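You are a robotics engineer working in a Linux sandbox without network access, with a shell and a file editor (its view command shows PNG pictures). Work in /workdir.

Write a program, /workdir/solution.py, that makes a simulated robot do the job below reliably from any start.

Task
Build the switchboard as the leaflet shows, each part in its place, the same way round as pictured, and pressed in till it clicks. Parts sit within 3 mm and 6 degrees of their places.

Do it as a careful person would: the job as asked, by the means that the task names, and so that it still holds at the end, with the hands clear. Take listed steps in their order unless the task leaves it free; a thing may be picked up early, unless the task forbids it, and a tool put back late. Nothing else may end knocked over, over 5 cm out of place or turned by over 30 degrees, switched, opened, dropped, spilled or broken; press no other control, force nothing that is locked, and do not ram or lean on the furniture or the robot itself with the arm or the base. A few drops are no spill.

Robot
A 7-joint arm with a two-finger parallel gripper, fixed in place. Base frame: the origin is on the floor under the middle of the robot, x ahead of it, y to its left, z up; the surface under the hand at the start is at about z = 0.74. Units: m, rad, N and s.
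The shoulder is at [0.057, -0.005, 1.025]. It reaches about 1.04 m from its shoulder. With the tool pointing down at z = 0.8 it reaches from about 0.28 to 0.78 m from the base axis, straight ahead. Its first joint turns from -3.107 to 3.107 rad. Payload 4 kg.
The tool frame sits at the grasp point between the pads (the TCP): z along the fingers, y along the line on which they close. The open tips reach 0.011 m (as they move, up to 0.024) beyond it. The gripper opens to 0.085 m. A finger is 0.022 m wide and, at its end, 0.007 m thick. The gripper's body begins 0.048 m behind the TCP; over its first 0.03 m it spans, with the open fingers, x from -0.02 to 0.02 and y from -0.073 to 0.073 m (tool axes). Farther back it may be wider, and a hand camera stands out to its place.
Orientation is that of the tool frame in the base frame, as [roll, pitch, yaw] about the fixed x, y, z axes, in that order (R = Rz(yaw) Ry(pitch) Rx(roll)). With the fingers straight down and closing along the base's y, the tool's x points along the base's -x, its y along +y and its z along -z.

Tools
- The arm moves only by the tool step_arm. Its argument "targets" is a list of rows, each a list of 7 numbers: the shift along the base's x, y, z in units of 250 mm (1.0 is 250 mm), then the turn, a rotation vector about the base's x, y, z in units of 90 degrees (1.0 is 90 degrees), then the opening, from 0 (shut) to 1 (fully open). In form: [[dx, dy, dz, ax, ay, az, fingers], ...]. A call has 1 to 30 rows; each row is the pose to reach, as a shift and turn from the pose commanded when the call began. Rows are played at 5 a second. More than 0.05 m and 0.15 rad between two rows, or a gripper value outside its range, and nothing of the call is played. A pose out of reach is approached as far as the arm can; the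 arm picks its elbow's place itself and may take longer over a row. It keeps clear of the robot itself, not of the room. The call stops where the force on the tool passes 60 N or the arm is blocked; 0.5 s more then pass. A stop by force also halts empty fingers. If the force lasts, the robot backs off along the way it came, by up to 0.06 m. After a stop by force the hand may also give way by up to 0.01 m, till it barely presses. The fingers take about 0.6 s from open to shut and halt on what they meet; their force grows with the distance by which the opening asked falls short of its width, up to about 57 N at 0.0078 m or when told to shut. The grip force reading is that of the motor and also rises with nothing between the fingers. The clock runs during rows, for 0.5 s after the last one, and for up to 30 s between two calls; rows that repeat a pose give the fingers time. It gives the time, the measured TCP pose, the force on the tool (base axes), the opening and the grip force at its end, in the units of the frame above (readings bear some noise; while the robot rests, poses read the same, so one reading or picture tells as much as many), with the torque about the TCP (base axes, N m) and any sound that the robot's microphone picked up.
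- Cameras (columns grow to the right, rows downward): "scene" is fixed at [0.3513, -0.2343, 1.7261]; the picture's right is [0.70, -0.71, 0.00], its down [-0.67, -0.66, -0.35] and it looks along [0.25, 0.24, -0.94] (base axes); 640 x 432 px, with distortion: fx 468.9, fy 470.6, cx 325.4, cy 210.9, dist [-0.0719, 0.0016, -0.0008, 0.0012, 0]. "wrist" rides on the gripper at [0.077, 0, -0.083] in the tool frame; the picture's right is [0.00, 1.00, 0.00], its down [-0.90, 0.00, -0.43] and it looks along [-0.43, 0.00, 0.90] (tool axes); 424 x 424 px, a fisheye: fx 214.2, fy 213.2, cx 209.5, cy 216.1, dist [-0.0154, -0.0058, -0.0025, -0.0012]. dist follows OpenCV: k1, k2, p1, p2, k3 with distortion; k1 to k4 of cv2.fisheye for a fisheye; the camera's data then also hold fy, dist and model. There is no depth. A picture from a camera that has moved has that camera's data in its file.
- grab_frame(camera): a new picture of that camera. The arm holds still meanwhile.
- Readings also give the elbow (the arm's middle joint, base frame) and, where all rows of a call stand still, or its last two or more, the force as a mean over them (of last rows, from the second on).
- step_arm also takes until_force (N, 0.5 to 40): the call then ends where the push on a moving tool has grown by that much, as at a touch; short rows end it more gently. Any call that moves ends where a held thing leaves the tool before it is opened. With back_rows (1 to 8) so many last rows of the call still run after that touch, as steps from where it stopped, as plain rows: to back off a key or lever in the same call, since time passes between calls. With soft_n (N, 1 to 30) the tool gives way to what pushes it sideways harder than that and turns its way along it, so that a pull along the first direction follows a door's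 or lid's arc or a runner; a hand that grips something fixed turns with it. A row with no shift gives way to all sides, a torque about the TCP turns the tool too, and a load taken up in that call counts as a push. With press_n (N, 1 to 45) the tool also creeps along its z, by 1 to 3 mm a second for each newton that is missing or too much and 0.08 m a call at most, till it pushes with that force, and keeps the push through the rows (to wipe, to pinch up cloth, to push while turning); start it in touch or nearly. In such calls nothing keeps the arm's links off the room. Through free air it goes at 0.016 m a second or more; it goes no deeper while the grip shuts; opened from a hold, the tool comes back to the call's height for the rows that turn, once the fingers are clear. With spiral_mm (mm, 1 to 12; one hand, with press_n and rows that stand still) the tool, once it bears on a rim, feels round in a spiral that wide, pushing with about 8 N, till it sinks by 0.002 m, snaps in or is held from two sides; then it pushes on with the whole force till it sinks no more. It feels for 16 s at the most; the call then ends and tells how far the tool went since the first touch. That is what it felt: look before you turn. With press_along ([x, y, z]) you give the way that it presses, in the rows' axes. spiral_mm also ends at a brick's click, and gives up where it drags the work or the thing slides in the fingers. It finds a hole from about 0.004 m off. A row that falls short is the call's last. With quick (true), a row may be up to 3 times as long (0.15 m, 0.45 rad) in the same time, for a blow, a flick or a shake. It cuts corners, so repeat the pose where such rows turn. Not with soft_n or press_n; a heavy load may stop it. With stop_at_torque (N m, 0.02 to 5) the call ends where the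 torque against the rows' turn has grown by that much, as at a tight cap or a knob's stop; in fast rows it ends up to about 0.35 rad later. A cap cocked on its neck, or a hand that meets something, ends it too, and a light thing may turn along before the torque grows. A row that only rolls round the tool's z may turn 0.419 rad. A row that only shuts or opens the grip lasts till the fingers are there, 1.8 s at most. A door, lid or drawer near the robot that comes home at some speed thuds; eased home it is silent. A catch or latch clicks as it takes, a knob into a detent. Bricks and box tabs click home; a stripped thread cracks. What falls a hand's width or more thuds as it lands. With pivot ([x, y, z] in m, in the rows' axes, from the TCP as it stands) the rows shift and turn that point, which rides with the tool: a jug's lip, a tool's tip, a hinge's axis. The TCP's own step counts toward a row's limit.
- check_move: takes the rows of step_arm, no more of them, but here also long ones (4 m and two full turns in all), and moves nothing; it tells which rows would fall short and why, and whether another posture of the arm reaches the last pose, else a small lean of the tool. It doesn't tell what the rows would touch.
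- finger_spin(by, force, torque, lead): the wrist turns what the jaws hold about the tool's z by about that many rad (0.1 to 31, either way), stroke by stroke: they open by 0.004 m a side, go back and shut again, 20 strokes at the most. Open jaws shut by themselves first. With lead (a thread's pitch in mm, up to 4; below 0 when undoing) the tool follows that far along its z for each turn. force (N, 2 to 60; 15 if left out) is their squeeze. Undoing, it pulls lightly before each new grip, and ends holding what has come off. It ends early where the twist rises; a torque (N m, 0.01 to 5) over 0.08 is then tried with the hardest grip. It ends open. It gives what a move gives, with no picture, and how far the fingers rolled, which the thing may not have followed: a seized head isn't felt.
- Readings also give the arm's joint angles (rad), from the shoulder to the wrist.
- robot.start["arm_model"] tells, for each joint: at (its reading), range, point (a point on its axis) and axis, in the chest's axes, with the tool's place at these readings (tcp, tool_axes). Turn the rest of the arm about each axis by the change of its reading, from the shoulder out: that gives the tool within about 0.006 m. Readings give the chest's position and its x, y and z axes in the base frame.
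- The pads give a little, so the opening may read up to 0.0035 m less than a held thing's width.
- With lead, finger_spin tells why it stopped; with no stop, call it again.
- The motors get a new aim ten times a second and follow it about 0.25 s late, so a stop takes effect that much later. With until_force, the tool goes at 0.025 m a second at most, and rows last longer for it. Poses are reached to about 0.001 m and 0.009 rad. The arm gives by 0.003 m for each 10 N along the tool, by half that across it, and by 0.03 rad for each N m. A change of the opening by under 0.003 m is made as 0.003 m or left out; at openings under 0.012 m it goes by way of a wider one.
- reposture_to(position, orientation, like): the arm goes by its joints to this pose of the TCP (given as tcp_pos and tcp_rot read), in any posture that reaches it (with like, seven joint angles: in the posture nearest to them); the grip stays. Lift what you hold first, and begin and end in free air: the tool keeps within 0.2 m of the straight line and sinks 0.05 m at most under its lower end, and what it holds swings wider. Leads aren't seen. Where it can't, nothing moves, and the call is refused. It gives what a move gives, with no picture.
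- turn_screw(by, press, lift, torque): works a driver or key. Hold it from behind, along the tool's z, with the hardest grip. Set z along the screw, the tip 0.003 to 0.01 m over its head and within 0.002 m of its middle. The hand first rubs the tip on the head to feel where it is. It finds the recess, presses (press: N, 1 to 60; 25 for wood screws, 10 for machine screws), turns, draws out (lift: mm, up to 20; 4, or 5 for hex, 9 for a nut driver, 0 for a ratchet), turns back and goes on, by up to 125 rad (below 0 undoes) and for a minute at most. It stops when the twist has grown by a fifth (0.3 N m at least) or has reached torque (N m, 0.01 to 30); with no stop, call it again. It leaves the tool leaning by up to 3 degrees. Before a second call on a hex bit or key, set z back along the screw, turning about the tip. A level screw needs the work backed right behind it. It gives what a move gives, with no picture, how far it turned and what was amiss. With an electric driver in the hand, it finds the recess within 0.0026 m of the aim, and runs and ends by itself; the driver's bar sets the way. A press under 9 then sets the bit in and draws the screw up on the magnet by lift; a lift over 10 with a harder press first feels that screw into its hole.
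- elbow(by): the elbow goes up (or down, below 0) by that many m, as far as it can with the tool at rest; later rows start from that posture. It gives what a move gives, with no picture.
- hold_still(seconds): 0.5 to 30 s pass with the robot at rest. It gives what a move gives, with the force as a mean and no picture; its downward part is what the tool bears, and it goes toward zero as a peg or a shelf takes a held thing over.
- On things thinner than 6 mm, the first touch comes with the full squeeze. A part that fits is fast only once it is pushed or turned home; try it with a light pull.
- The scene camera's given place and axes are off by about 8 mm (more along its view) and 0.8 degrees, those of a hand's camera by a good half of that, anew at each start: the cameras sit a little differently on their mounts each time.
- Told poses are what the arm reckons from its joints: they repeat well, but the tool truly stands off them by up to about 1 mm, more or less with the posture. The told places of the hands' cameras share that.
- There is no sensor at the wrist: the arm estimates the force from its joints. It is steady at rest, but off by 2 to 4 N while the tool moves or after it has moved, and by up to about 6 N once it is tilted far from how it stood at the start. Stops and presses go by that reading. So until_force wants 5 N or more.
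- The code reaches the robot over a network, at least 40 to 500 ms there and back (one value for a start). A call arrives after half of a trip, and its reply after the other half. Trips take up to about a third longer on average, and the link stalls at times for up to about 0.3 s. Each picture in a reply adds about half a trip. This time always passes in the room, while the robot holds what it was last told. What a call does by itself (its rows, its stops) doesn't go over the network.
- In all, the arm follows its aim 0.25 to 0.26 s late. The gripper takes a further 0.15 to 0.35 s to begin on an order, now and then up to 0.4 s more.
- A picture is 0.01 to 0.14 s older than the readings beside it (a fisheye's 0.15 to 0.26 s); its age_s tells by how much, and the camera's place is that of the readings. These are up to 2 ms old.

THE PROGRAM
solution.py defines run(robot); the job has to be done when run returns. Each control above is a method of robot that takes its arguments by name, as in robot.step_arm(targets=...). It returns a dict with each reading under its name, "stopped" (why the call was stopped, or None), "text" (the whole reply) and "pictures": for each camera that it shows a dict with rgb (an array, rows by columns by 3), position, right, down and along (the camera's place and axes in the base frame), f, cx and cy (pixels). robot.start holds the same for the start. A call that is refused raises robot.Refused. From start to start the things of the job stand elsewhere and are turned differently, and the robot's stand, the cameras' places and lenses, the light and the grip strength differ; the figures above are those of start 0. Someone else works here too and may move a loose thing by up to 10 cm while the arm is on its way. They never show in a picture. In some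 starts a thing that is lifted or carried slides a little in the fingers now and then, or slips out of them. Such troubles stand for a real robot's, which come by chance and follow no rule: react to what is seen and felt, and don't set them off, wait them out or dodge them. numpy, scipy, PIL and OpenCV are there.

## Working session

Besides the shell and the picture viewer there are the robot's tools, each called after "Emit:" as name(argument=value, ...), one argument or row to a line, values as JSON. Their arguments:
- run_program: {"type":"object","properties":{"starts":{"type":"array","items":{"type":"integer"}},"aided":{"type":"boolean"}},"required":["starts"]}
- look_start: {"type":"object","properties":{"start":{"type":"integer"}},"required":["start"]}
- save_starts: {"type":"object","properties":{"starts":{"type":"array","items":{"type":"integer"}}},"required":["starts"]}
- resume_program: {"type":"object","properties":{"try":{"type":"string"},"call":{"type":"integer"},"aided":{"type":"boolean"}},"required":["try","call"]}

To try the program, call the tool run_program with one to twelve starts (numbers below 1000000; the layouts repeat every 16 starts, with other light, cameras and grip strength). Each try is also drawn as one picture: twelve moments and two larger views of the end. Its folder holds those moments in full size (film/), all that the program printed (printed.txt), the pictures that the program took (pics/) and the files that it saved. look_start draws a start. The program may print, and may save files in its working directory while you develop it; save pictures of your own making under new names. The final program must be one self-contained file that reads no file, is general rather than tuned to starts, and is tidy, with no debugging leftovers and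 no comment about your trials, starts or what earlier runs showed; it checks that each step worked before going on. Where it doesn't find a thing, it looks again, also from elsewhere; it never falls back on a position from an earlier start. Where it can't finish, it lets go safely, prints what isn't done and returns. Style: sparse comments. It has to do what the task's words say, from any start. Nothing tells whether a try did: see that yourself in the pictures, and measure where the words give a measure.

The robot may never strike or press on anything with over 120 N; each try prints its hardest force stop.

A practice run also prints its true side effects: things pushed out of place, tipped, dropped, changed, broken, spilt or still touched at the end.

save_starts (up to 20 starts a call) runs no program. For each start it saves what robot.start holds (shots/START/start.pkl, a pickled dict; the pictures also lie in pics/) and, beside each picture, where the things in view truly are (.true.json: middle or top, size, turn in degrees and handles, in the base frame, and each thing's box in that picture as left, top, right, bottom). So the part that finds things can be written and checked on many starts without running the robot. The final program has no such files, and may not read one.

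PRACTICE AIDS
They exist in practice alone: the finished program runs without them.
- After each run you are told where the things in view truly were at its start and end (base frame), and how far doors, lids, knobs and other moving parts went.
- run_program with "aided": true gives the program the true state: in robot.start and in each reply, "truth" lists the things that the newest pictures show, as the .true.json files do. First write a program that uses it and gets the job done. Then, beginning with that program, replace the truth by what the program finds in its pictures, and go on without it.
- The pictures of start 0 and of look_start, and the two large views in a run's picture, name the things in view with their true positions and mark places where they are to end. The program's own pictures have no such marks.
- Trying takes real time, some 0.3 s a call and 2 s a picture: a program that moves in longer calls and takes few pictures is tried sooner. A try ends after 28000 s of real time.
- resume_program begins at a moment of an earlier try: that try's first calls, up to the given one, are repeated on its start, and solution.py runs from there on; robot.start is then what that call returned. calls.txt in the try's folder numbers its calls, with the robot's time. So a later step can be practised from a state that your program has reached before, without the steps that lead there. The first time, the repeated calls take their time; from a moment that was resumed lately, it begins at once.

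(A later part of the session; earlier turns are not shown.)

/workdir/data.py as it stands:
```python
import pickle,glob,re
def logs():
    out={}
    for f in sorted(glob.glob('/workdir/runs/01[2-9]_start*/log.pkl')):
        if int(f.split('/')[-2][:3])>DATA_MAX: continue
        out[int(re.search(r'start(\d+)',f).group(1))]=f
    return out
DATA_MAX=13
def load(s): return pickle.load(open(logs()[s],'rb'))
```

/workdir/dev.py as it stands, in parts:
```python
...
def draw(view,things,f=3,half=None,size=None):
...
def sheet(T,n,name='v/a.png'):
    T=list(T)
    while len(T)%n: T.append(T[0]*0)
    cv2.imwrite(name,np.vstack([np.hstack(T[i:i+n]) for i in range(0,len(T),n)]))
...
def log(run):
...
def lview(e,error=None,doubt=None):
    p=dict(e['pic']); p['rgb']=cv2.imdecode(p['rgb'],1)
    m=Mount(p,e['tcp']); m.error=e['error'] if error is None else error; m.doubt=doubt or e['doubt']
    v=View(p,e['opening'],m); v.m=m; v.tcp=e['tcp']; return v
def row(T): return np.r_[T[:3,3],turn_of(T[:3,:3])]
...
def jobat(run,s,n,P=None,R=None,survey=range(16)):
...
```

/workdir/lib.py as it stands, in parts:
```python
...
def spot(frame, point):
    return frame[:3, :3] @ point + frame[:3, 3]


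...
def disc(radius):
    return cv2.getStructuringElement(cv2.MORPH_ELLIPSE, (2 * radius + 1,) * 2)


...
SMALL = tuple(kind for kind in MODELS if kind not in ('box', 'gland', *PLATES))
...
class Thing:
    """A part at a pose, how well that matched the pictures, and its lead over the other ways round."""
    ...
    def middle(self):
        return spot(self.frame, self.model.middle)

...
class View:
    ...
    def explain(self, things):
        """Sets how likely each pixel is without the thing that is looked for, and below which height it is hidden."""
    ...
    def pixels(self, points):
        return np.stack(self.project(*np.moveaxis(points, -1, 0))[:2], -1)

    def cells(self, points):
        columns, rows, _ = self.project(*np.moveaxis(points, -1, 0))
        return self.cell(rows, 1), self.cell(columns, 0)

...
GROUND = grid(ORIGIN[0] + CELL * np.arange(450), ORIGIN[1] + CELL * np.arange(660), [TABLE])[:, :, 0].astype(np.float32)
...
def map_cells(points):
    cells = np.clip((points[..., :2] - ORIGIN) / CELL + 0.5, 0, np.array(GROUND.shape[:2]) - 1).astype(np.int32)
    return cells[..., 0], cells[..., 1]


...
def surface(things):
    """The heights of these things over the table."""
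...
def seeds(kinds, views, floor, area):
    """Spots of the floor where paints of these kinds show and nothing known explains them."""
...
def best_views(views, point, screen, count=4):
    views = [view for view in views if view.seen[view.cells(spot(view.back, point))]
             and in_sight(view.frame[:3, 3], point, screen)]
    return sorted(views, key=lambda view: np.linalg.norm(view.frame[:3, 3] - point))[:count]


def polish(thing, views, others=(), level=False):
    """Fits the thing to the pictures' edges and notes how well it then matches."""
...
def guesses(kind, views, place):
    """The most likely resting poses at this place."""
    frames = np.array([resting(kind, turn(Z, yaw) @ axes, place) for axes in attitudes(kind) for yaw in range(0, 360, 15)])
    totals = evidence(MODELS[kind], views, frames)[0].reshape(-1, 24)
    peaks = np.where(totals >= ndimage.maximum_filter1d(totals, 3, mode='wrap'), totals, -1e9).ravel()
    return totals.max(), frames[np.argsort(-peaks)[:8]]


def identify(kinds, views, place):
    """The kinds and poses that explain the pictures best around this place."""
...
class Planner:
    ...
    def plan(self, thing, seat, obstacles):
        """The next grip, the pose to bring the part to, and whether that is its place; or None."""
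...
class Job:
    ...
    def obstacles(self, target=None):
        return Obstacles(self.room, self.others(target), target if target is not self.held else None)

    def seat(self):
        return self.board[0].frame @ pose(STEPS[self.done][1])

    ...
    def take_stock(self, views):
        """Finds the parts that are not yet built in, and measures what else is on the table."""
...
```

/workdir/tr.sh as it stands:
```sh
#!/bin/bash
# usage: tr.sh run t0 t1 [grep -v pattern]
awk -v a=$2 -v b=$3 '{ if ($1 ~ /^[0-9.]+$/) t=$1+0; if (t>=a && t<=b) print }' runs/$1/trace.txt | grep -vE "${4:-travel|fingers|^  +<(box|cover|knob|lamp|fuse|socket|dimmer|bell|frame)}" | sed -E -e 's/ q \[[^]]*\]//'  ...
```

```bash
cd /workdir; ./tr.sh 019_start42 960 1104 "travel|fingers" | cut -c1-170; sed -n 30,124p src/e_room.py
```

```text
 961.9 feel [417.8,206.3,772 y-45 l-0,14] -> False tcp [418.4,206.3,773.4 y-45 l-0,14] F [1, -1, 4] w 44.4 clicks 0 
 964.7 choose switch [609.4,189.3,765.1 y-90] -> <switch [420, 204, 750.6] up[1, 0, 0.07] yaw -45 m 0.85> <grip y w44.3 o58.3 c0.6> [420,204,740 y135] False 
 964.7 pick <switch [420, 204, 750.6] up[1, 0, 0.07] yaw -45 m 0.85> <grip y w44.3 o58.3 c0.6>
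 970 refit -> True <switch [421.9, 202.5, 750.6] up[1, 0, 0.07] yaw -45 m 0.79> pic 109 TRUE d [-0.9, 1.5, 0.4] yaw -45 tilt 85 lead 0.15 
 973.6 feel [406.1,218.5,764.9 y-45 l0,-46] -> False tcp [406.8,218.1,764.9 y-46 l0,-46] F [-2, 2, 1] w 58.1 clicks 0 
 973.6 refit -> True <switch [423.3, 202.2, 750.6] up[1, 0, 0.07] yaw -46 m 0.74> pic 110 TRUE d [-2.3, 1.8, 0.4] yaw -45 tilt 85 lead 0.15 
 977.4 ## stopped stopped in row 4: the held thing left the tool; the commanded pose is now the measured one
 977.4 put_down 
 978.9 search 
1028.7 take_stock 
 <box [573.4, 200.6, 762.6] yaw -90 m 0.00>
 <frame [573.4, 200.6, 781.1] yaw -90 m 0.71> TRUE d [1.6, -0.6, -0.1] yaw -90 tilt 0
 <switch [609.4, 256.9, 782.5] yaw -90 m 0.64> TRUE d [1.6, 0.1, 0.5] yaw -90 tilt 0
 <switch [609.4, 234.4, 782.5] yaw -90 m 0.59> TRUE d [1.6, -0.4, 0.5] yaw -90 tilt 0
 <switch [609.4, 211.9, 782.6] yaw -90 m 0.77> TRUE d [1.6, 0.1, 0.4] yaw -90 tilt 0
 <cover [544.1, -221.6, 754.4] yaw 85 m 0.79> TRUE d [0.9, -1.4, -0.4] yaw -95 tilt 0
 <socket [697.8, 83.8, 756.1] yaw -174 m 0.88> TRUE d [1.2, -0.8, -0.1] yaw -174 tilt 0
 <switch [898.8, -207, 750.6] up[-1, 0, 0.07] yaw -10 m 0.85> TRUE d [1.2, -1, 0.4] yaw 170 tilt 85
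 <dimmer [709.6, 175, 761] yaw 130 m 0.84> TRUE d [1.4, 0, 0] yaw 130 tilt 0
 <bell push [663.5, -22.2, 750.6] up[1, 0, 0.07] yaw 3 m 0.84> TRUE d [1.5, -0.8, 0.4] yaw 2 tilt 85
 <lamp [803.8, 409.1, 750.6] up[-1, 0, 0.07] yaw 43 m 0.81> TRUE d [1.2, -0.1, 0.4] yaw -138 tilt 85
 <fuse [727, -269.9, 750.6] up[-1, 0, 0.07] yaw 173 m 0.79> TRUE d [1, -1.1, 0.4] yaw -7 tilt 85
 <knob [782.8, -206, 747.5] yaw 81 m 0.78> TRUE d [1.2, -1, -0.5] yaw 139 tilt 0
 <switch [888, -196.6, 767] up[-0.16, -0.83, 0.54] yaw -93 m 0.63> TRUE d [12, -11.4, -16] yaw 170 tilt 85 
1028.7 choose switch [609.4,189.3,765.1 y-90] -> <switch [888, -196.6, 767] up[-0.16, -0.83, 0.54] yaw -93 m 0.63> <grip z w0 o0 c0.0> [776.9,-168.6,757.6 y-93 l-2,-8] Fa
1028.7 drag <switch [888, -196.6, 767] up[-0.16, -0.83, 0.54] yaw -93 m 0.63> <grip z w0 o0 c0.0> [776.9,-168.6,757.6 y-93 l-2,-8]
1058.1 refit -> False <switch [888.7, -197.7, 766.9] up[-0.15, -0.85, 0.51] yaw -89 m 0.00> pic 126 TRUE d [11.3, -10.3, -15.9] yaw 170 tilt 85 lead 0.15 
1058.1 drag !! Lost the switch is no longer there
1058.1 put_down 
1058.1 search 
1103 take_stock 
 <box [573.4, 200.6, 762.6] yaw -90 m 0.00>
 <frame [573.4, 200.6, 781.1] yaw -90 m 0.71> TRUE d [1.6, -0.6, -0.1] yaw -90 tilt 0
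 <switch [609.4, 256.9, 782.5] yaw -90 m 0.64> TRUE d [1.6, 0.1, 0.5] yaw -90 tilt 0
 <switch [609.4, 234.4, 782.5] yaw -90 m 0.59> TRUE d [1.6, -0.4, 0.5] yaw -90 tilt 0
 <switch [609.4, 211.9, 782.6] yaw -90 m 0.77> TRUE d [1.6, 0.1, 0.4] yaw -90 tilt 0
 <cover [543.7, -221.8, 754.7] yaw 85 m 0.81> TRUE d [1.3, -1.2, -0.7] yaw -95 tilt 0
 <socket [697.6, 83.3, 756.1] yaw -173 m 0.90> TRUE d [1.4, -0.3, -0.1] yaw -174 tilt 0
 <switch [898.3, -207, 750.6] up[-1, 0, 0.07] yaw -9 m 0.86> TRUE d [1.7, -1, 0.4] yaw 170 tilt 85
 <dimmer [709.7, 174.8, 761] yaw 130 m 0.85> TRUE d [1.3, 0.2, 0] yaw 130 tilt 0
 <bell push [663.5, -22.6, 750.6] up[1, 0, 0.07] yaw 3 m 0.84> TRUE d [1.5, -0.4, 0.4] yaw 2 tilt 85
 <lamp [803.8, 409.1, 750.6] up[-1, 0, 0.07] yaw 43 m 0.81> TRUE d [1.2, -0.1, 0.4] yaw -138 tilt 85
 <knob [782.3, -206.1, 747.5] yaw 81 m 0.80> TRUE d [1.7, -0.9, -0.5] yaw 139 tilt 0
 <fuse [726.5, -270.3, 750.6] up[-1, 0, 0.07] yaw 173 m 0.79> TRUE d [1.5, -0.7, 0.4] yaw -7 tilt 85 
1103 choose switch [609.4,189.3,765.1 y-90] -> <switch [898.3, -207, 750.6] up[-1, 0, 0.07] yaw -9 m 0.86> <grip y w0 o0 c0.0> [794.4,-254.3,749.3 y-9 l-10,0] False 
1103 drag <switch [898.3, -207, 750.6] up[-1, 0, 0.07] yaw -9 m 0.86> <grip y w0 o0 c0.0> [794.4,-254.3,749.3 y-9 l-10,0]
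    for thing in sorted(things, key=lambda thing: thing.top):
        points = apply(thing.frame, thing.model.vertices)
        fill_map(known, eye + (points - eye) * (eye[2] - TABLE) / (eye[2] - points[:, 2:]), thing.top - TABLE)
    return np.where(marks == STRANGE, np.where(known := cv2.dilate(known, disc(2)), known, STRANGE), marks).astype(np.int16)


def cross_section(view, marks, height, flags=0):
    """Marks on the table, moved up along the view's rays to this height."""
    eye = view.frame[:3, 3]
    scale = max(1 - height / (eye[2] - TABLE), 0.01)
    shift = (eye[1::-1] - ORIGIN[::-1]) / CELL * (1 - scale)
    return cv2.warpAffine(marks, np.c_[np.eye(2) * scale, shift], marks.shape[::-1],
                          flags=cv2.INTER_NEAREST | flags, borderValue=UNSEEN)


def votes(views, shadows, height):
    """How many views see through each spot at this height, and how many see something strange there."""
    free, strange = np.zeros((2, *GROUND.shape[:2]), np.uint8)
    for view, marks in zip(views, shadows):
        layer = cross_section(view, marks, height)
        free += (layer >= 0) & (layer < height)
        strange += layer == STRANGE
    return free, strange


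def span(flags, cells):
    """The first and the last coordinate of the longest run of flags."""
    runs, _ = ndimage.label(ndimage.median_filter(flags, 7))
    if not runs.any():
        raise Trouble('no table in view')
    return cells[runs == np.bincount(runs[runs > 0]).argmax()][[0, -1]]


class Room:
    """The heights of all that is no part of the job: walls, standing cards and other things."""

    def __init__(self, views):
        shadows = [shadow(view) for view in views]
        free, strange = votes(views, shadows, 1)
        wood = cv2.morphologyEx(np.uint8(free > strange), cv2.MORPH_OPEN, disc(3)) > 0
        xs, ys = GROUND[:, 0, 0], GROUND[0, :, 1]
        self.right, self.left = span(wood.sum(0) > 25, ys)
        self.front, self.back = span(wood.sum(1) > 8, xs)
        self.walls = (GROUND[..., 1] < self.right) | (GROUND[..., 0] > self.back + 20)
        self.cards = self.find_cards(views, shadows)
        self.open = ~self.walls & (np.abs(GROUND[..., 0] - 590) < 360) & (cv2.dilate(self.cards, disc(3)) == 0)
        self.open &= (GROUND[..., 0] > self.front + 10) & (GROUND[..., 0] < self.back - 20)
        free, strange = votes(views, self.own_shadows(views, shadows), 85)
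        self.low = (cv2.erode(np.uint8(self.open), disc(3)) > 0) & (2 * free >= strange)
        self.take(np.where(GROUND[..., 1] < self.right, 2000, TALLEST))

    def take(self, heights):
        self.heights = heights.astype(np.float32)
        self.around = cv2.dilate(self.heights, np.ones((61, 61), np.uint8)) + TABLE

    def avoid(self, place):
        self.take(np.maximum(self.heights, 40 * (np.linalg.norm(GROUND[..., :2] - place[:2], axis=2) < 45)))

    def own_shadows(self, views, shadows):
        """The shadows without those of the cards and the walls."""
        wide = cv2.dilate(self.cards, disc(3))
        for view, marks in zip(views, shadows):
            covered = [cross_section(view, wide, height, cv2.WARP_INVERSE_MAP) > height for height in range(10, 260, 10)]
            marks[(marks == STRANGE) & (~self.open | np.any(covered, 0))] = UNSEEN
        return shadows

    def measure(self, views, things):
        shadows = self.own_shadows(views, [shadow(view, things) for view in views])
        heights = np.zeros_like(self.cards)
        solid = np.uint8(self.open)
        for height in range(4, int(TALLEST), 8):
            free, strange = votes(views, shadows, height)
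            solid = cv2.morphologyEx(solid & (strange >= 2) & (strange > 3 * free), cv2.MORPH_OPEN, disc(1))
            heights[solid > 0] = height + 6
        # Thin or shiny things hardly show, so whatever is broad counts as tall.
        free, strange = votes(views, shadows, 4)
        broad = cv2.morphologyEx(np.uint8(self.open & (strange > np.maximum(free, 1))), cv2.MORPH_CLOSE, disc(7))
        heights[cv2.dilate(cv2.erode(broad, disc(8)), disc(6)) > 0] = TALLEST
        hidden = np.zeros_like(heights)
        for plate in (thing for thing in things if thing.kind in PLATES):
            fill_map(hidden, apply(plate.frame, plate.model.vertices), 10)
        self.take(np.where(self.walls, 2000, np.max([heights, hidden, self.cards], 0)))

    def find_cards(self, views, shadows):
        """Finds cards that lean back, as wide slopes that no view sees through."""
        steps = np.arange(2, 160, 4)
        hits = []
        for height in steps:
            free, strange = votes(views, shadows, height)
            solid = (strange > 2 * free) | (free + strange == 0) & (height > 30)
            hits.append(np.roll(solid, -round(height / CARD_SLOPE / CELL), 0))
        foot = np.all(hits[:3], 0) & (np.mean(hits, 0) > 0.93) & (GROUND[..., 0] > self.back - 280) & ~self.walls
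        xs = GROUND[:, 0, 0]
        start = ndimage.median_filter(np.where(foot.any(0), xs[foot.argmax(0)], 2000), 45)
        return np.clip((xs[:, None] - start) * CARD_SLOPE, 0, 280).astype(np.float32)
```

```bash
cd /workdir; cat > t_s.py <<'E'
from dev import *
import sys
run,s,n0,n1,nb=sys.argv[1],*map(int,sys.argv[2:6]); P,R=log(run)
job=jobat(run,s,n0-1,P,R); T=job.loose; job.board+=T[:nb]; job.loose=T[nb:]; job.done=nb
V=[lview(P[i]) for i in range(n0,n1)]; t0=time.time(); job.take_stock(V); print(time.time()-t0)
for t in job.loose: print(t.kind,t.middle.round(),t.frame[2,:3].round(2),round(t.match,2))
rm=job.room; print(rm.front,rm.back,rm.right,rm.left)
im=cv2.applyColorMap(np.uint8(np.clip(job.obstacles().heights*2.5,0,255)),cv2.COLORMAP_VIRIDIS); im[~rm.low]//=2
cv2.imwrite('v/b.png',im[::-1,::-1])
if len(sys.argv)>6:
    c=np.array([*map(float,sys.argv[6:9])]); T=[]
    for v in V:
        u=v.pixels(spot(v.back,c)).round().astype(int)
        if v.seen[v.cells(spot(v.back,c))]:
            im=cv2.copyMakeBorder(v.rgb[...,::-1].astype(np.uint8),40,40,40,40,0)[u[1]:u[1]+80,u[0]:u[0]+80]; T.append(cv2.resize(im,(220,220),interpolation=cv2.INTER_CUBIC))
    while len(T)%3: T.append(T[0]*0)
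    A=np.vstack([np.hstack(T[i:i+3]) for i in range(0,len(T),3)]); cv2.imwrite('v/a.png',np.vstack([A,cv2.imread('v/b.png')]))
pickle.dump((job.room,job.board,job.loose),open('/tmp/j.pkl','wb'))
E
python t_s.py 019_start42 42 127 142 4 341 238 756
```

```text
9.409866571426392
cover [ 544. -222.  755.] [-0.  0.  1.] 0.8
socket [698.  83. 756.] [0. 0. 1.] 0.9
switch [ 898. -207.  751.] [1.   0.   0.07] 0.87
dimmer [710. 175. 761.] [0. 0. 1.] 0.86
bell push [663. -23. 751.] [1.   0.   0.07] 0.8
lamp [804. 409. 751.] [-1.    0.    0.07] 0.77
fuse [ 727. -270.  751.] [-1.    0.    0.07] 0.75
knob [ 782. -206.  748.] [0. 0. 1.] 0.73
194.0 1008.0 -360.0 718.0
```

View /workdir/v/a.png

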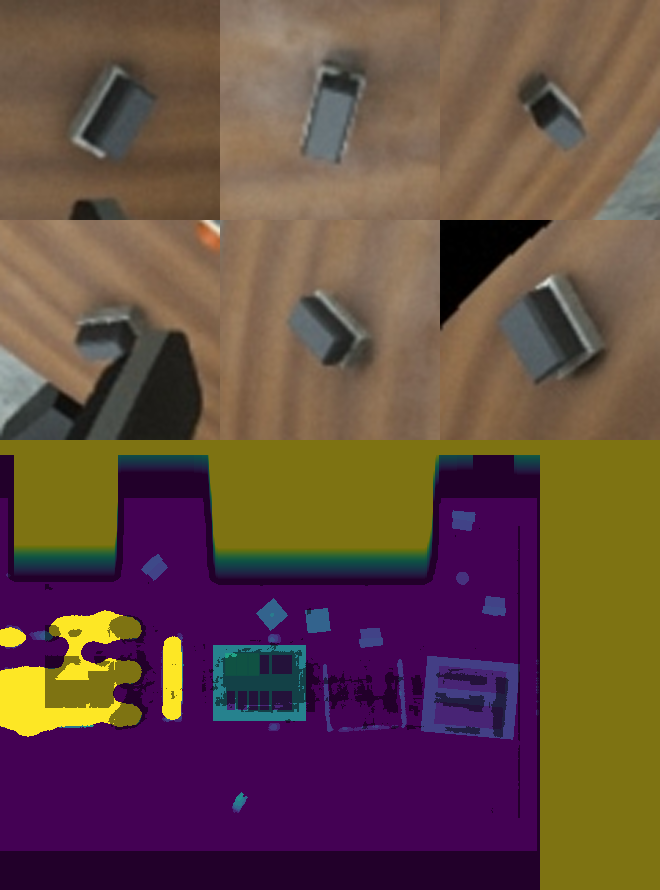

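```bash
cd /workdir; cat > t_s2.py <<'E'
from dev import *
import lib
P,R=log('019_start42'); room,board,loose=pickle.load(open('/tmp/j.pkl','rb'))
V=[lview(P[i]) for i in range(127,142)]
known=board+[t for t in loose if t.kind=='cover']
for v in V: v.explain(known)
floor=surface(known); kinds=list(SMALL)
S=seeds(kinds,V,floor,(room.low|(floor>0))&(GROUND[...,1]<520)); print(len(S),[(i,s) for i,s in enumerate(S) if np.hypot(s[0]-341,s[1]-238)<40])
place=np.array([341,238,740.]); near=best_views(V,place+12*Z,np.maximum(cv2.dilate(room.cards,disc(5)),surface(known)))
print({k:round(guesses(k,near[:2],place)[0]) for k in kinds})
T=[]
for ks in kinds,['switch']:
  for total,t in identify(ks,near,place):
    m=polish(t,near,[],True); print(t.kind,round(total),m,t.middle,t.frame[2,:3]); T.append(draw(near[0],[t],6,200,400))
sheet(T,3)
job=jobat('019_start42',42,150,P,R); job.room=room; job.board=board; job.loose=loose; job.done=4
print('heights near seat',room.heights[map_cells(job.seat()[:3,3])[0]-25:,:][:50,map_cells(job.seat()[:3,3])[1]-25:][:,:50].max())
th=Thing('switch',[r for r in R if r['n']==150][0]['frame']); r=job.planner.plan(th,job.seat(),job.obstacles(th)); print(r and (r[0].width,row(r[1]),r[2]))
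E
python t_s2.py
```

```text
65 [(5, array([336., 240., 740.]))]
{'switch': 1149, 'bell push': 869, 'lamp': 761, 'fuse': 1150, 'dimmer': 273, 'socket': 212, 'knob': 413}
switch 1940 0.67359984 [339.35 238.05 757.18] [ 0.  0. -1.]
fuse 1918 0.6722084 [338.96 237.91 756.59] [-0.02 -0.   -1.  ]
switch 1940 0.67359984 [339.35 238.05 757.18] [ 0.  0. -1.]
heights near seat 26.0
(44.3, array([432.33, 191.67, 749.32, -96.5 ,  39.97, 104.03]), False)
```

```bash
cd /workdir; ls runs/019_start42/pics | sed -n '1,6p;$p'; ls runs/019_start42/pics | wc -l; cat > t_s3.py <<'E'
from dev import *
import glob
P,R=log('019_start42'); files=sorted(glob.glob('runs/019_start42/pics/*wrist.*g'))
print(len(files),len(P))
off=len(files)-len(P)
for n,e in P.items():
    im=cv2.imread(files[n+off])[...,::-1]
    if n==5: print(np.abs(im.astype(int)-cv2.imdecode(e['pic']['rgb'],1)).mean())
    e['pic']['rgb']=cv2.imencode('.png',im)[1]
job=jobat('019_start42',42,126,P,R); T=job.loose; job.board+=T[:4]; job.loose=T[4:-1]; job.done=4
V=[lview(P[i]) for i in range(127,142)]; job.take_stock(V)
th=Thing('switch',[r for r in R if r['n']==150][0]['frame']); job.loose=[t for t in job.loose if t.kind!='switch']
r=job.planner.plan(th,job.seat(),job.obstacles(th)); print(r and (r[0].width,row(r[1]),r[2]))
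im=cv2.applyColorMap(np.uint8(np.clip(job.room.heights*2.5,0,255)),cv2.COLORMAP_VIRIDIS); cv2.imwrite('v/a.png',im[::-1,::-1])
E
python t_s3.py
```

```text
000_scene.json
000_scene.png
000_wrist.json
000_wrist.png
003_wrist.json
003_wrist.png
773_wrist.png
354
176 175
0.9633247300344132
(44.3, array([409.82, 218.15, 749.32,  40.32,  78.71, -43.47]), False)
```

View /workdir/v/a.png

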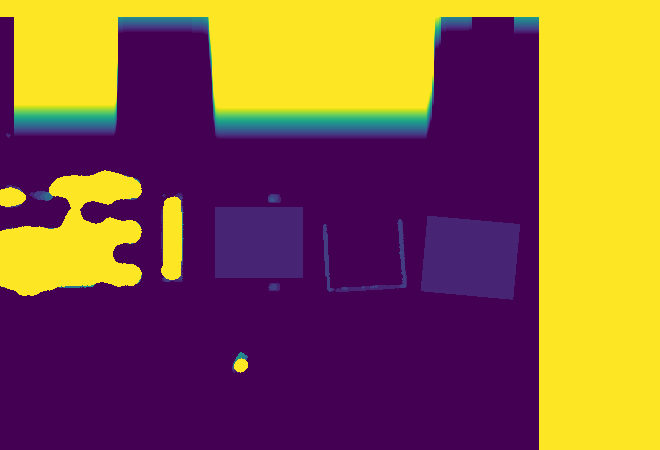

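```bash
cd /workdir; ./tr.sh 019_start25 857 1125 "travel|fingers|^  +<(box|cover|switch|knob|fuse|socket|dimmer|bell|frame)" | cut -c1-190;  ./tr.sh 019_start25 1400 1540 "travel|fingers|^  +<(box|cover|switch|lamp|fuse|socket|dimmer|bell|frame)" | cut -c1-190 | tail -22
```

```text
 857.3 ## heard: snap
 857.3 push 30 tcp [537.7,234.6,822.3 y90] F [-2, 0, 29] w 0 clicks 1 
 858.5 choose lamp [538.5,256.6,765.9 y-90] -> <lamp [697.5, 216.6, 750.6] up[-1, 0, 0.07] yaw 96 m 0.76> <grip z w34 o48 c2.0> [432,192,749.3 y135 l-10,0] False 
 858.5 pick <lamp [697.5, 216.6, 750.6] up[-1, 0, 0.07] yaw 96 m 0.76> <grip z w34 o48 c2.0>
 866.1 refit -> False <lamp [697.1, 216.4, 750.6] up[-1, 0, 0.07] yaw 95 m 0.38> pic 93 TRUE d [0.9, -0.4, 0.4] yaw -84 tilt 85 lead 0.00 
 866.1 pick !! Lost the lamp is no longer there
 866.1 put_down 
 866.1 search 
 913.4 take_stock 
 <lamp [697.5, 216.6, 750.6] up[-1, 0, 0.07] yaw 96 m 0.75> TRUE d [0.5, -0.6, 0.4] yaw -84 tilt 85
 913.4 choose lamp [538.5,256.6,765.9 y-90] -> <lamp [697.5, 216.6, 750.6] up[-1, 0, 0.07] yaw 96 m 0.75> <grip z w34 o48 c2.0> [434,192,749.3 y135 l-10,0] False 
 913.4 pick <lamp [697.5, 216.6, 750.6] up[-1, 0, 0.07] yaw 96 m 0.75> <grip z w34 o48 c2.0>
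 939.6 refit -> False <lamp [703, 209.8, 757] up[0, 0, -1] yaw 97 m 0.35> pic 109 TRUE d [-5, 6.2, -6] yaw -84 tilt 85 lead 0.00 
 943.4 feel [697.7,215.3,768.9 y-174 l-4,-0] -> False tcp [697.1,215.1,768.6 y-174 l-4,-0] F [-1, -1, 1] w 47.5 clicks 0 
 943.4 refit -> True <lamp [697, 216.4, 750.6] up[-1, 0, 0.07] yaw 96 m 0.82> pic 110 TRUE d [1, -0.4, 0.4] yaw -84 tilt 85 lead 0.00 
 946.5 lay [434,192,749.3 y135 l-10,0] 48.0
 954.5 feel [422.9,202.9,768.3 y-135 l-4,0] -> False tcp [422.9,203.2,769.5 y-135 l-4,-0] F [0, 1, 4] w 33.5 clicks 0 
 957.3 choose lamp [538.5,256.6,765.9 y-90] -> <lamp [422, 204, 750.6] up[-1, 0, 0.07] yaw 135 m 0.82> <grip y w44.3 o58.3 c0.6> [422,204,740 y-45] False 
 957.3 pick <lamp [422, 204, 750.6] up[-1, 0, 0.07] yaw 135 m 0.82> <grip y w44.3 o58.3 c0.6>
 964.5 refit -> True <lamp [424.4, 203.5, 750.6] up[-1, 0, 0.07] yaw 136 m 0.79> pic 111 TRUE d [-1.4, 1.5, 0.4] yaw -45 tilt 85 lead 0.00 
 968.1 feel [407.9,219.4,764.9 y-44 l-0,-46] -> False tcp [408.2,219.8,764.9 y-44 l0,-46] F [0, 1, 2] w 58 clicks 0 
 968.1 refit -> True <lamp [424.5, 203.8, 750.6] up[-1, 0, 0.07] yaw 136 m 0.93> pic 112 TRUE d [-1.5, 1.2, 0.4] yaw -45 tilt 85 lead 0.00 
 971.7 lay [422,204,740 y-45] 58.3
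 982.9 feel [413.3,212.7,779.8 y135 l-0,40] -> False tcp [413.5,212.4,779.8 y135 l-0,40] F [-2, 2, 1] w 44.3 clicks 0 
 985.6 choose lamp [538.5,256.6,765.9 y-90] -> <lamp [422, 204, 757] yaw -45 m 0.93> <grip y w44.3 o58.3 c0.0> [538.5,256.6,765.9 y-90] True 
 985.6 pick <lamp [422, 204, 757] yaw -45 m 0.93> <grip y w44.3 o58.3 c0.0>
 988.4 refit -> False <lamp [421.3, 204.5, 757] yaw -45 m 0.00> pic 113 TRUE d [0.7, -0.5, 0] yaw 135 tilt 0 lead 0.00 
 988.4 pick !! Lost the lamp is no longer there
 988.4 put_down 
 988.4 search 
1036.7 take_stock 
 <lamp [421.8, 204.4, 757] yaw -45 m 0.62> TRUE d [0.2, -0.4, 0] yaw 135 tilt 0 
1036.7 choose lamp [538.5,256.6,765.9 y-90] -> <lamp [421.8, 204.4, 757] yaw -45 m 0.62> <grip y w44.3 o58.3 c0.0> [538.5,256.6,765.9 y-90] True 
1036.7 pick <lamp [421.8, 204.4, 757] yaw -45 m 0.62> <grip y w44.3 o58.3 c0.0>
1059.7 refit -> False <lamp [421, 204.7, 757] yaw -45 m 0.00> pic 129 TRUE d [1, -0.7, 0] yaw 135 tilt 0 lead 0.00 
1059.7 pick !! Lost the lamp is no longer there
1059.7 put_down 
1059.7 search 
1106.7 take_stock 
 <lamp [421.7, 203.9, 757] yaw -45 m 0.80> TRUE d [0.3, 0.1, 0] yaw 135 tilt 0
1106.7 choose lamp [538.5,256.6,765.9 y-90] -> <lamp [421.7, 203.9, 757] yaw -45 m 0.80> <grip y w44.3 o58.3 c0.0> [538.5,256.6,765.9 y-90] True 
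1106.7 pick <lamp [421.7, 203.9, 757] yaw -45 m 0.80> <grip y w44.3 o58.3 c0.0>
1425.2 feel [610.8,152.5,828.8 y89] -> True tcp [611.1,152.7,832.3 y89] F [0, 1, 1] w 23.8 clicks 0 TOUCH 
1427.8 press <knob [610.3, 155.7, 805.5] yaw 29 m 0.84>
1433.3 feel [610.3,155.6,836.3 y89] -> False tcp [610.3,155.7,836.6 y89] F [-1, 2, 2] w 0 clicks 0 
1435.7 push 20 tcp [610.4,154.7,830.3 y89 l0,-1] F [-1, 0, 20] w 0 clicks 0 
1438.1 push 30 tcp [610.3,154.7,830.2 y89 l-0,-1] F [-2, 0, 30] w 0 clicks 0 
1440.5 push 38 tcp [610,154.5,830.1 y89 l-1,-2] F [0, 0, 38] w 0 clicks 0 
1442.9 push 45 tcp [609.9,154.5,830.1 y89 l-1,-2] F [-2, -1, 46] w 0 clicks 0 
1445.5 press !! Lost the knob did not click
1445.5 put_down 
1445.5 search 
1492.6 take_stock 
 <knob [595.3, 94.9, 754] up[0.11, 0.55, 0.83] yaw -166 m 0.52> TRUE d [0.7, -0.9, -1] yaw -156 tilt 33 
1492.6 choose knob [610.4,155.3,797.9 y-90] -> <knob [595.3, 94.9, 754] up[0.11, 0.55, 0.83] yaw -166 m 0.52> <grip x w0 o0 c0.0> [695.6,90.7,747.8 y-166 l1,6] False 
1492.6 drag <knob [595.3, 94.9, 754] up[0.11, 0.55, 0.83] yaw -166 m 0.52> <grip x w0 o0 c0.0> [695.6,90.7,747.8 y-166 l1,6]
1508.9 refit -> True <knob [595.9, 94.3, 754] up[0.12, 0.62, 0.78] yaw -166 m 0.70> pic 184 TRUE d [0.1, -0.3, -1] yaw -156 tilt 33 lead 0.00 
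1512.9 feel [595.6,90.9,791 y90 l-0,15] 5 -> False tcp [595.3,90.8,791 y91 l-0,15] F [-2, 2, 2] w 0 clicks 0 
1516.9 push 8 tcp [694.5,92.3,765.7 y91 l-0,15] F [-5, 0, 9] w 0 clicks 0 
1518.3 choose knob [610.4,155.3,797.9 y-90] -> <knob [695.9, 94.3, 754] up[0.12, 0.62, 0.78] yaw -166 m 0.70> <grip x w24 o38 c0.2> [423.7,199,747.6 y-121 l1,6] False 
1518.3 pick <knob [695.9, 94.3, 754] up[0.12, 0.62, 0.78] yaw -166 m 0.70> <grip x w24 o38 c0.2>
1533.1 refit -> False <knob [696.4, 93.2, 754.1] up[0.12, 0.62, 0.78] yaw -166 m 0.00> pic 185 TRUE d [-100.4, -0.2, -1.1] yaw -156 tilt 33 lead 0.00 
1533.1 pick !! Lost the knob is no longer there
1533.1 put_down 
```

```bash
cd /workdir; ls; ls src; wc -l src/*; cat build.sh; cat mk.sh 2>/dev/null || cat src/mk.sh
```

```text
__pycache__
build.sh
cal.pkl
cam.py
collect_tail.py
data.py
debug_tail.py
dev.py
drift.py
ed.py
exp1.py
exp_head.py
exp_press.py
kin.py
lib.py
m1.pkl
m2.pkl
m2.py
m3.py
meas.py
mk.sh
o1.txt
o2.txt
pics
rooms.pkl
runs
shots
sol_019.py
solution.py
src
stand.pkl
start0
stat.pkl
t1.py
t_cal.py
t_dim.py
t_end.py
t_find.py
t_ill.py
t_k.py
t_k2.py
t_k3.py
t_k4.py
t_k5.py
t_loop.py
t_map.py
t_moved.py
t_none.py
t_plan.py
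t_r.py
t_refit.py
t_room.py
t_s.py
t_s2.py
t_s3.py
t_sp.py
t_st.py
t_st2.py
t_stat.py
t_tr.py
t_v.py
t_w.py
tf.sh
things.pkl
tr.sh
util_head.py
v
a_geometry.py
b_arm.py
c_models.py
d_vision.py
e_room.py
f_search.py
g_routes.py
h_grips.py
i_job.py
  106 src/a_geometry.py
  185 src/b_arm.py
  212 src/c_models.py
  274 src/d_vision.py
  124 src/e_room.py
  195 src/f_search.py
  153 src/g_routes.py
  159 src/h_grips.py
  383 src/i_job.py
 1791 total
#!/bin/bash
cd /workdir; ./mk.sh; if [ "$1" = final ]; then cp lib.py solution.py; else cat lib.py debug_tail.py > solution.py; fi; python -m py_compile solution.py; python -m pyflakes lib.py 2>/dev/null
#!/bin/bash
cd /workdir; cat src/[a-z]_*.py > lib.py
```

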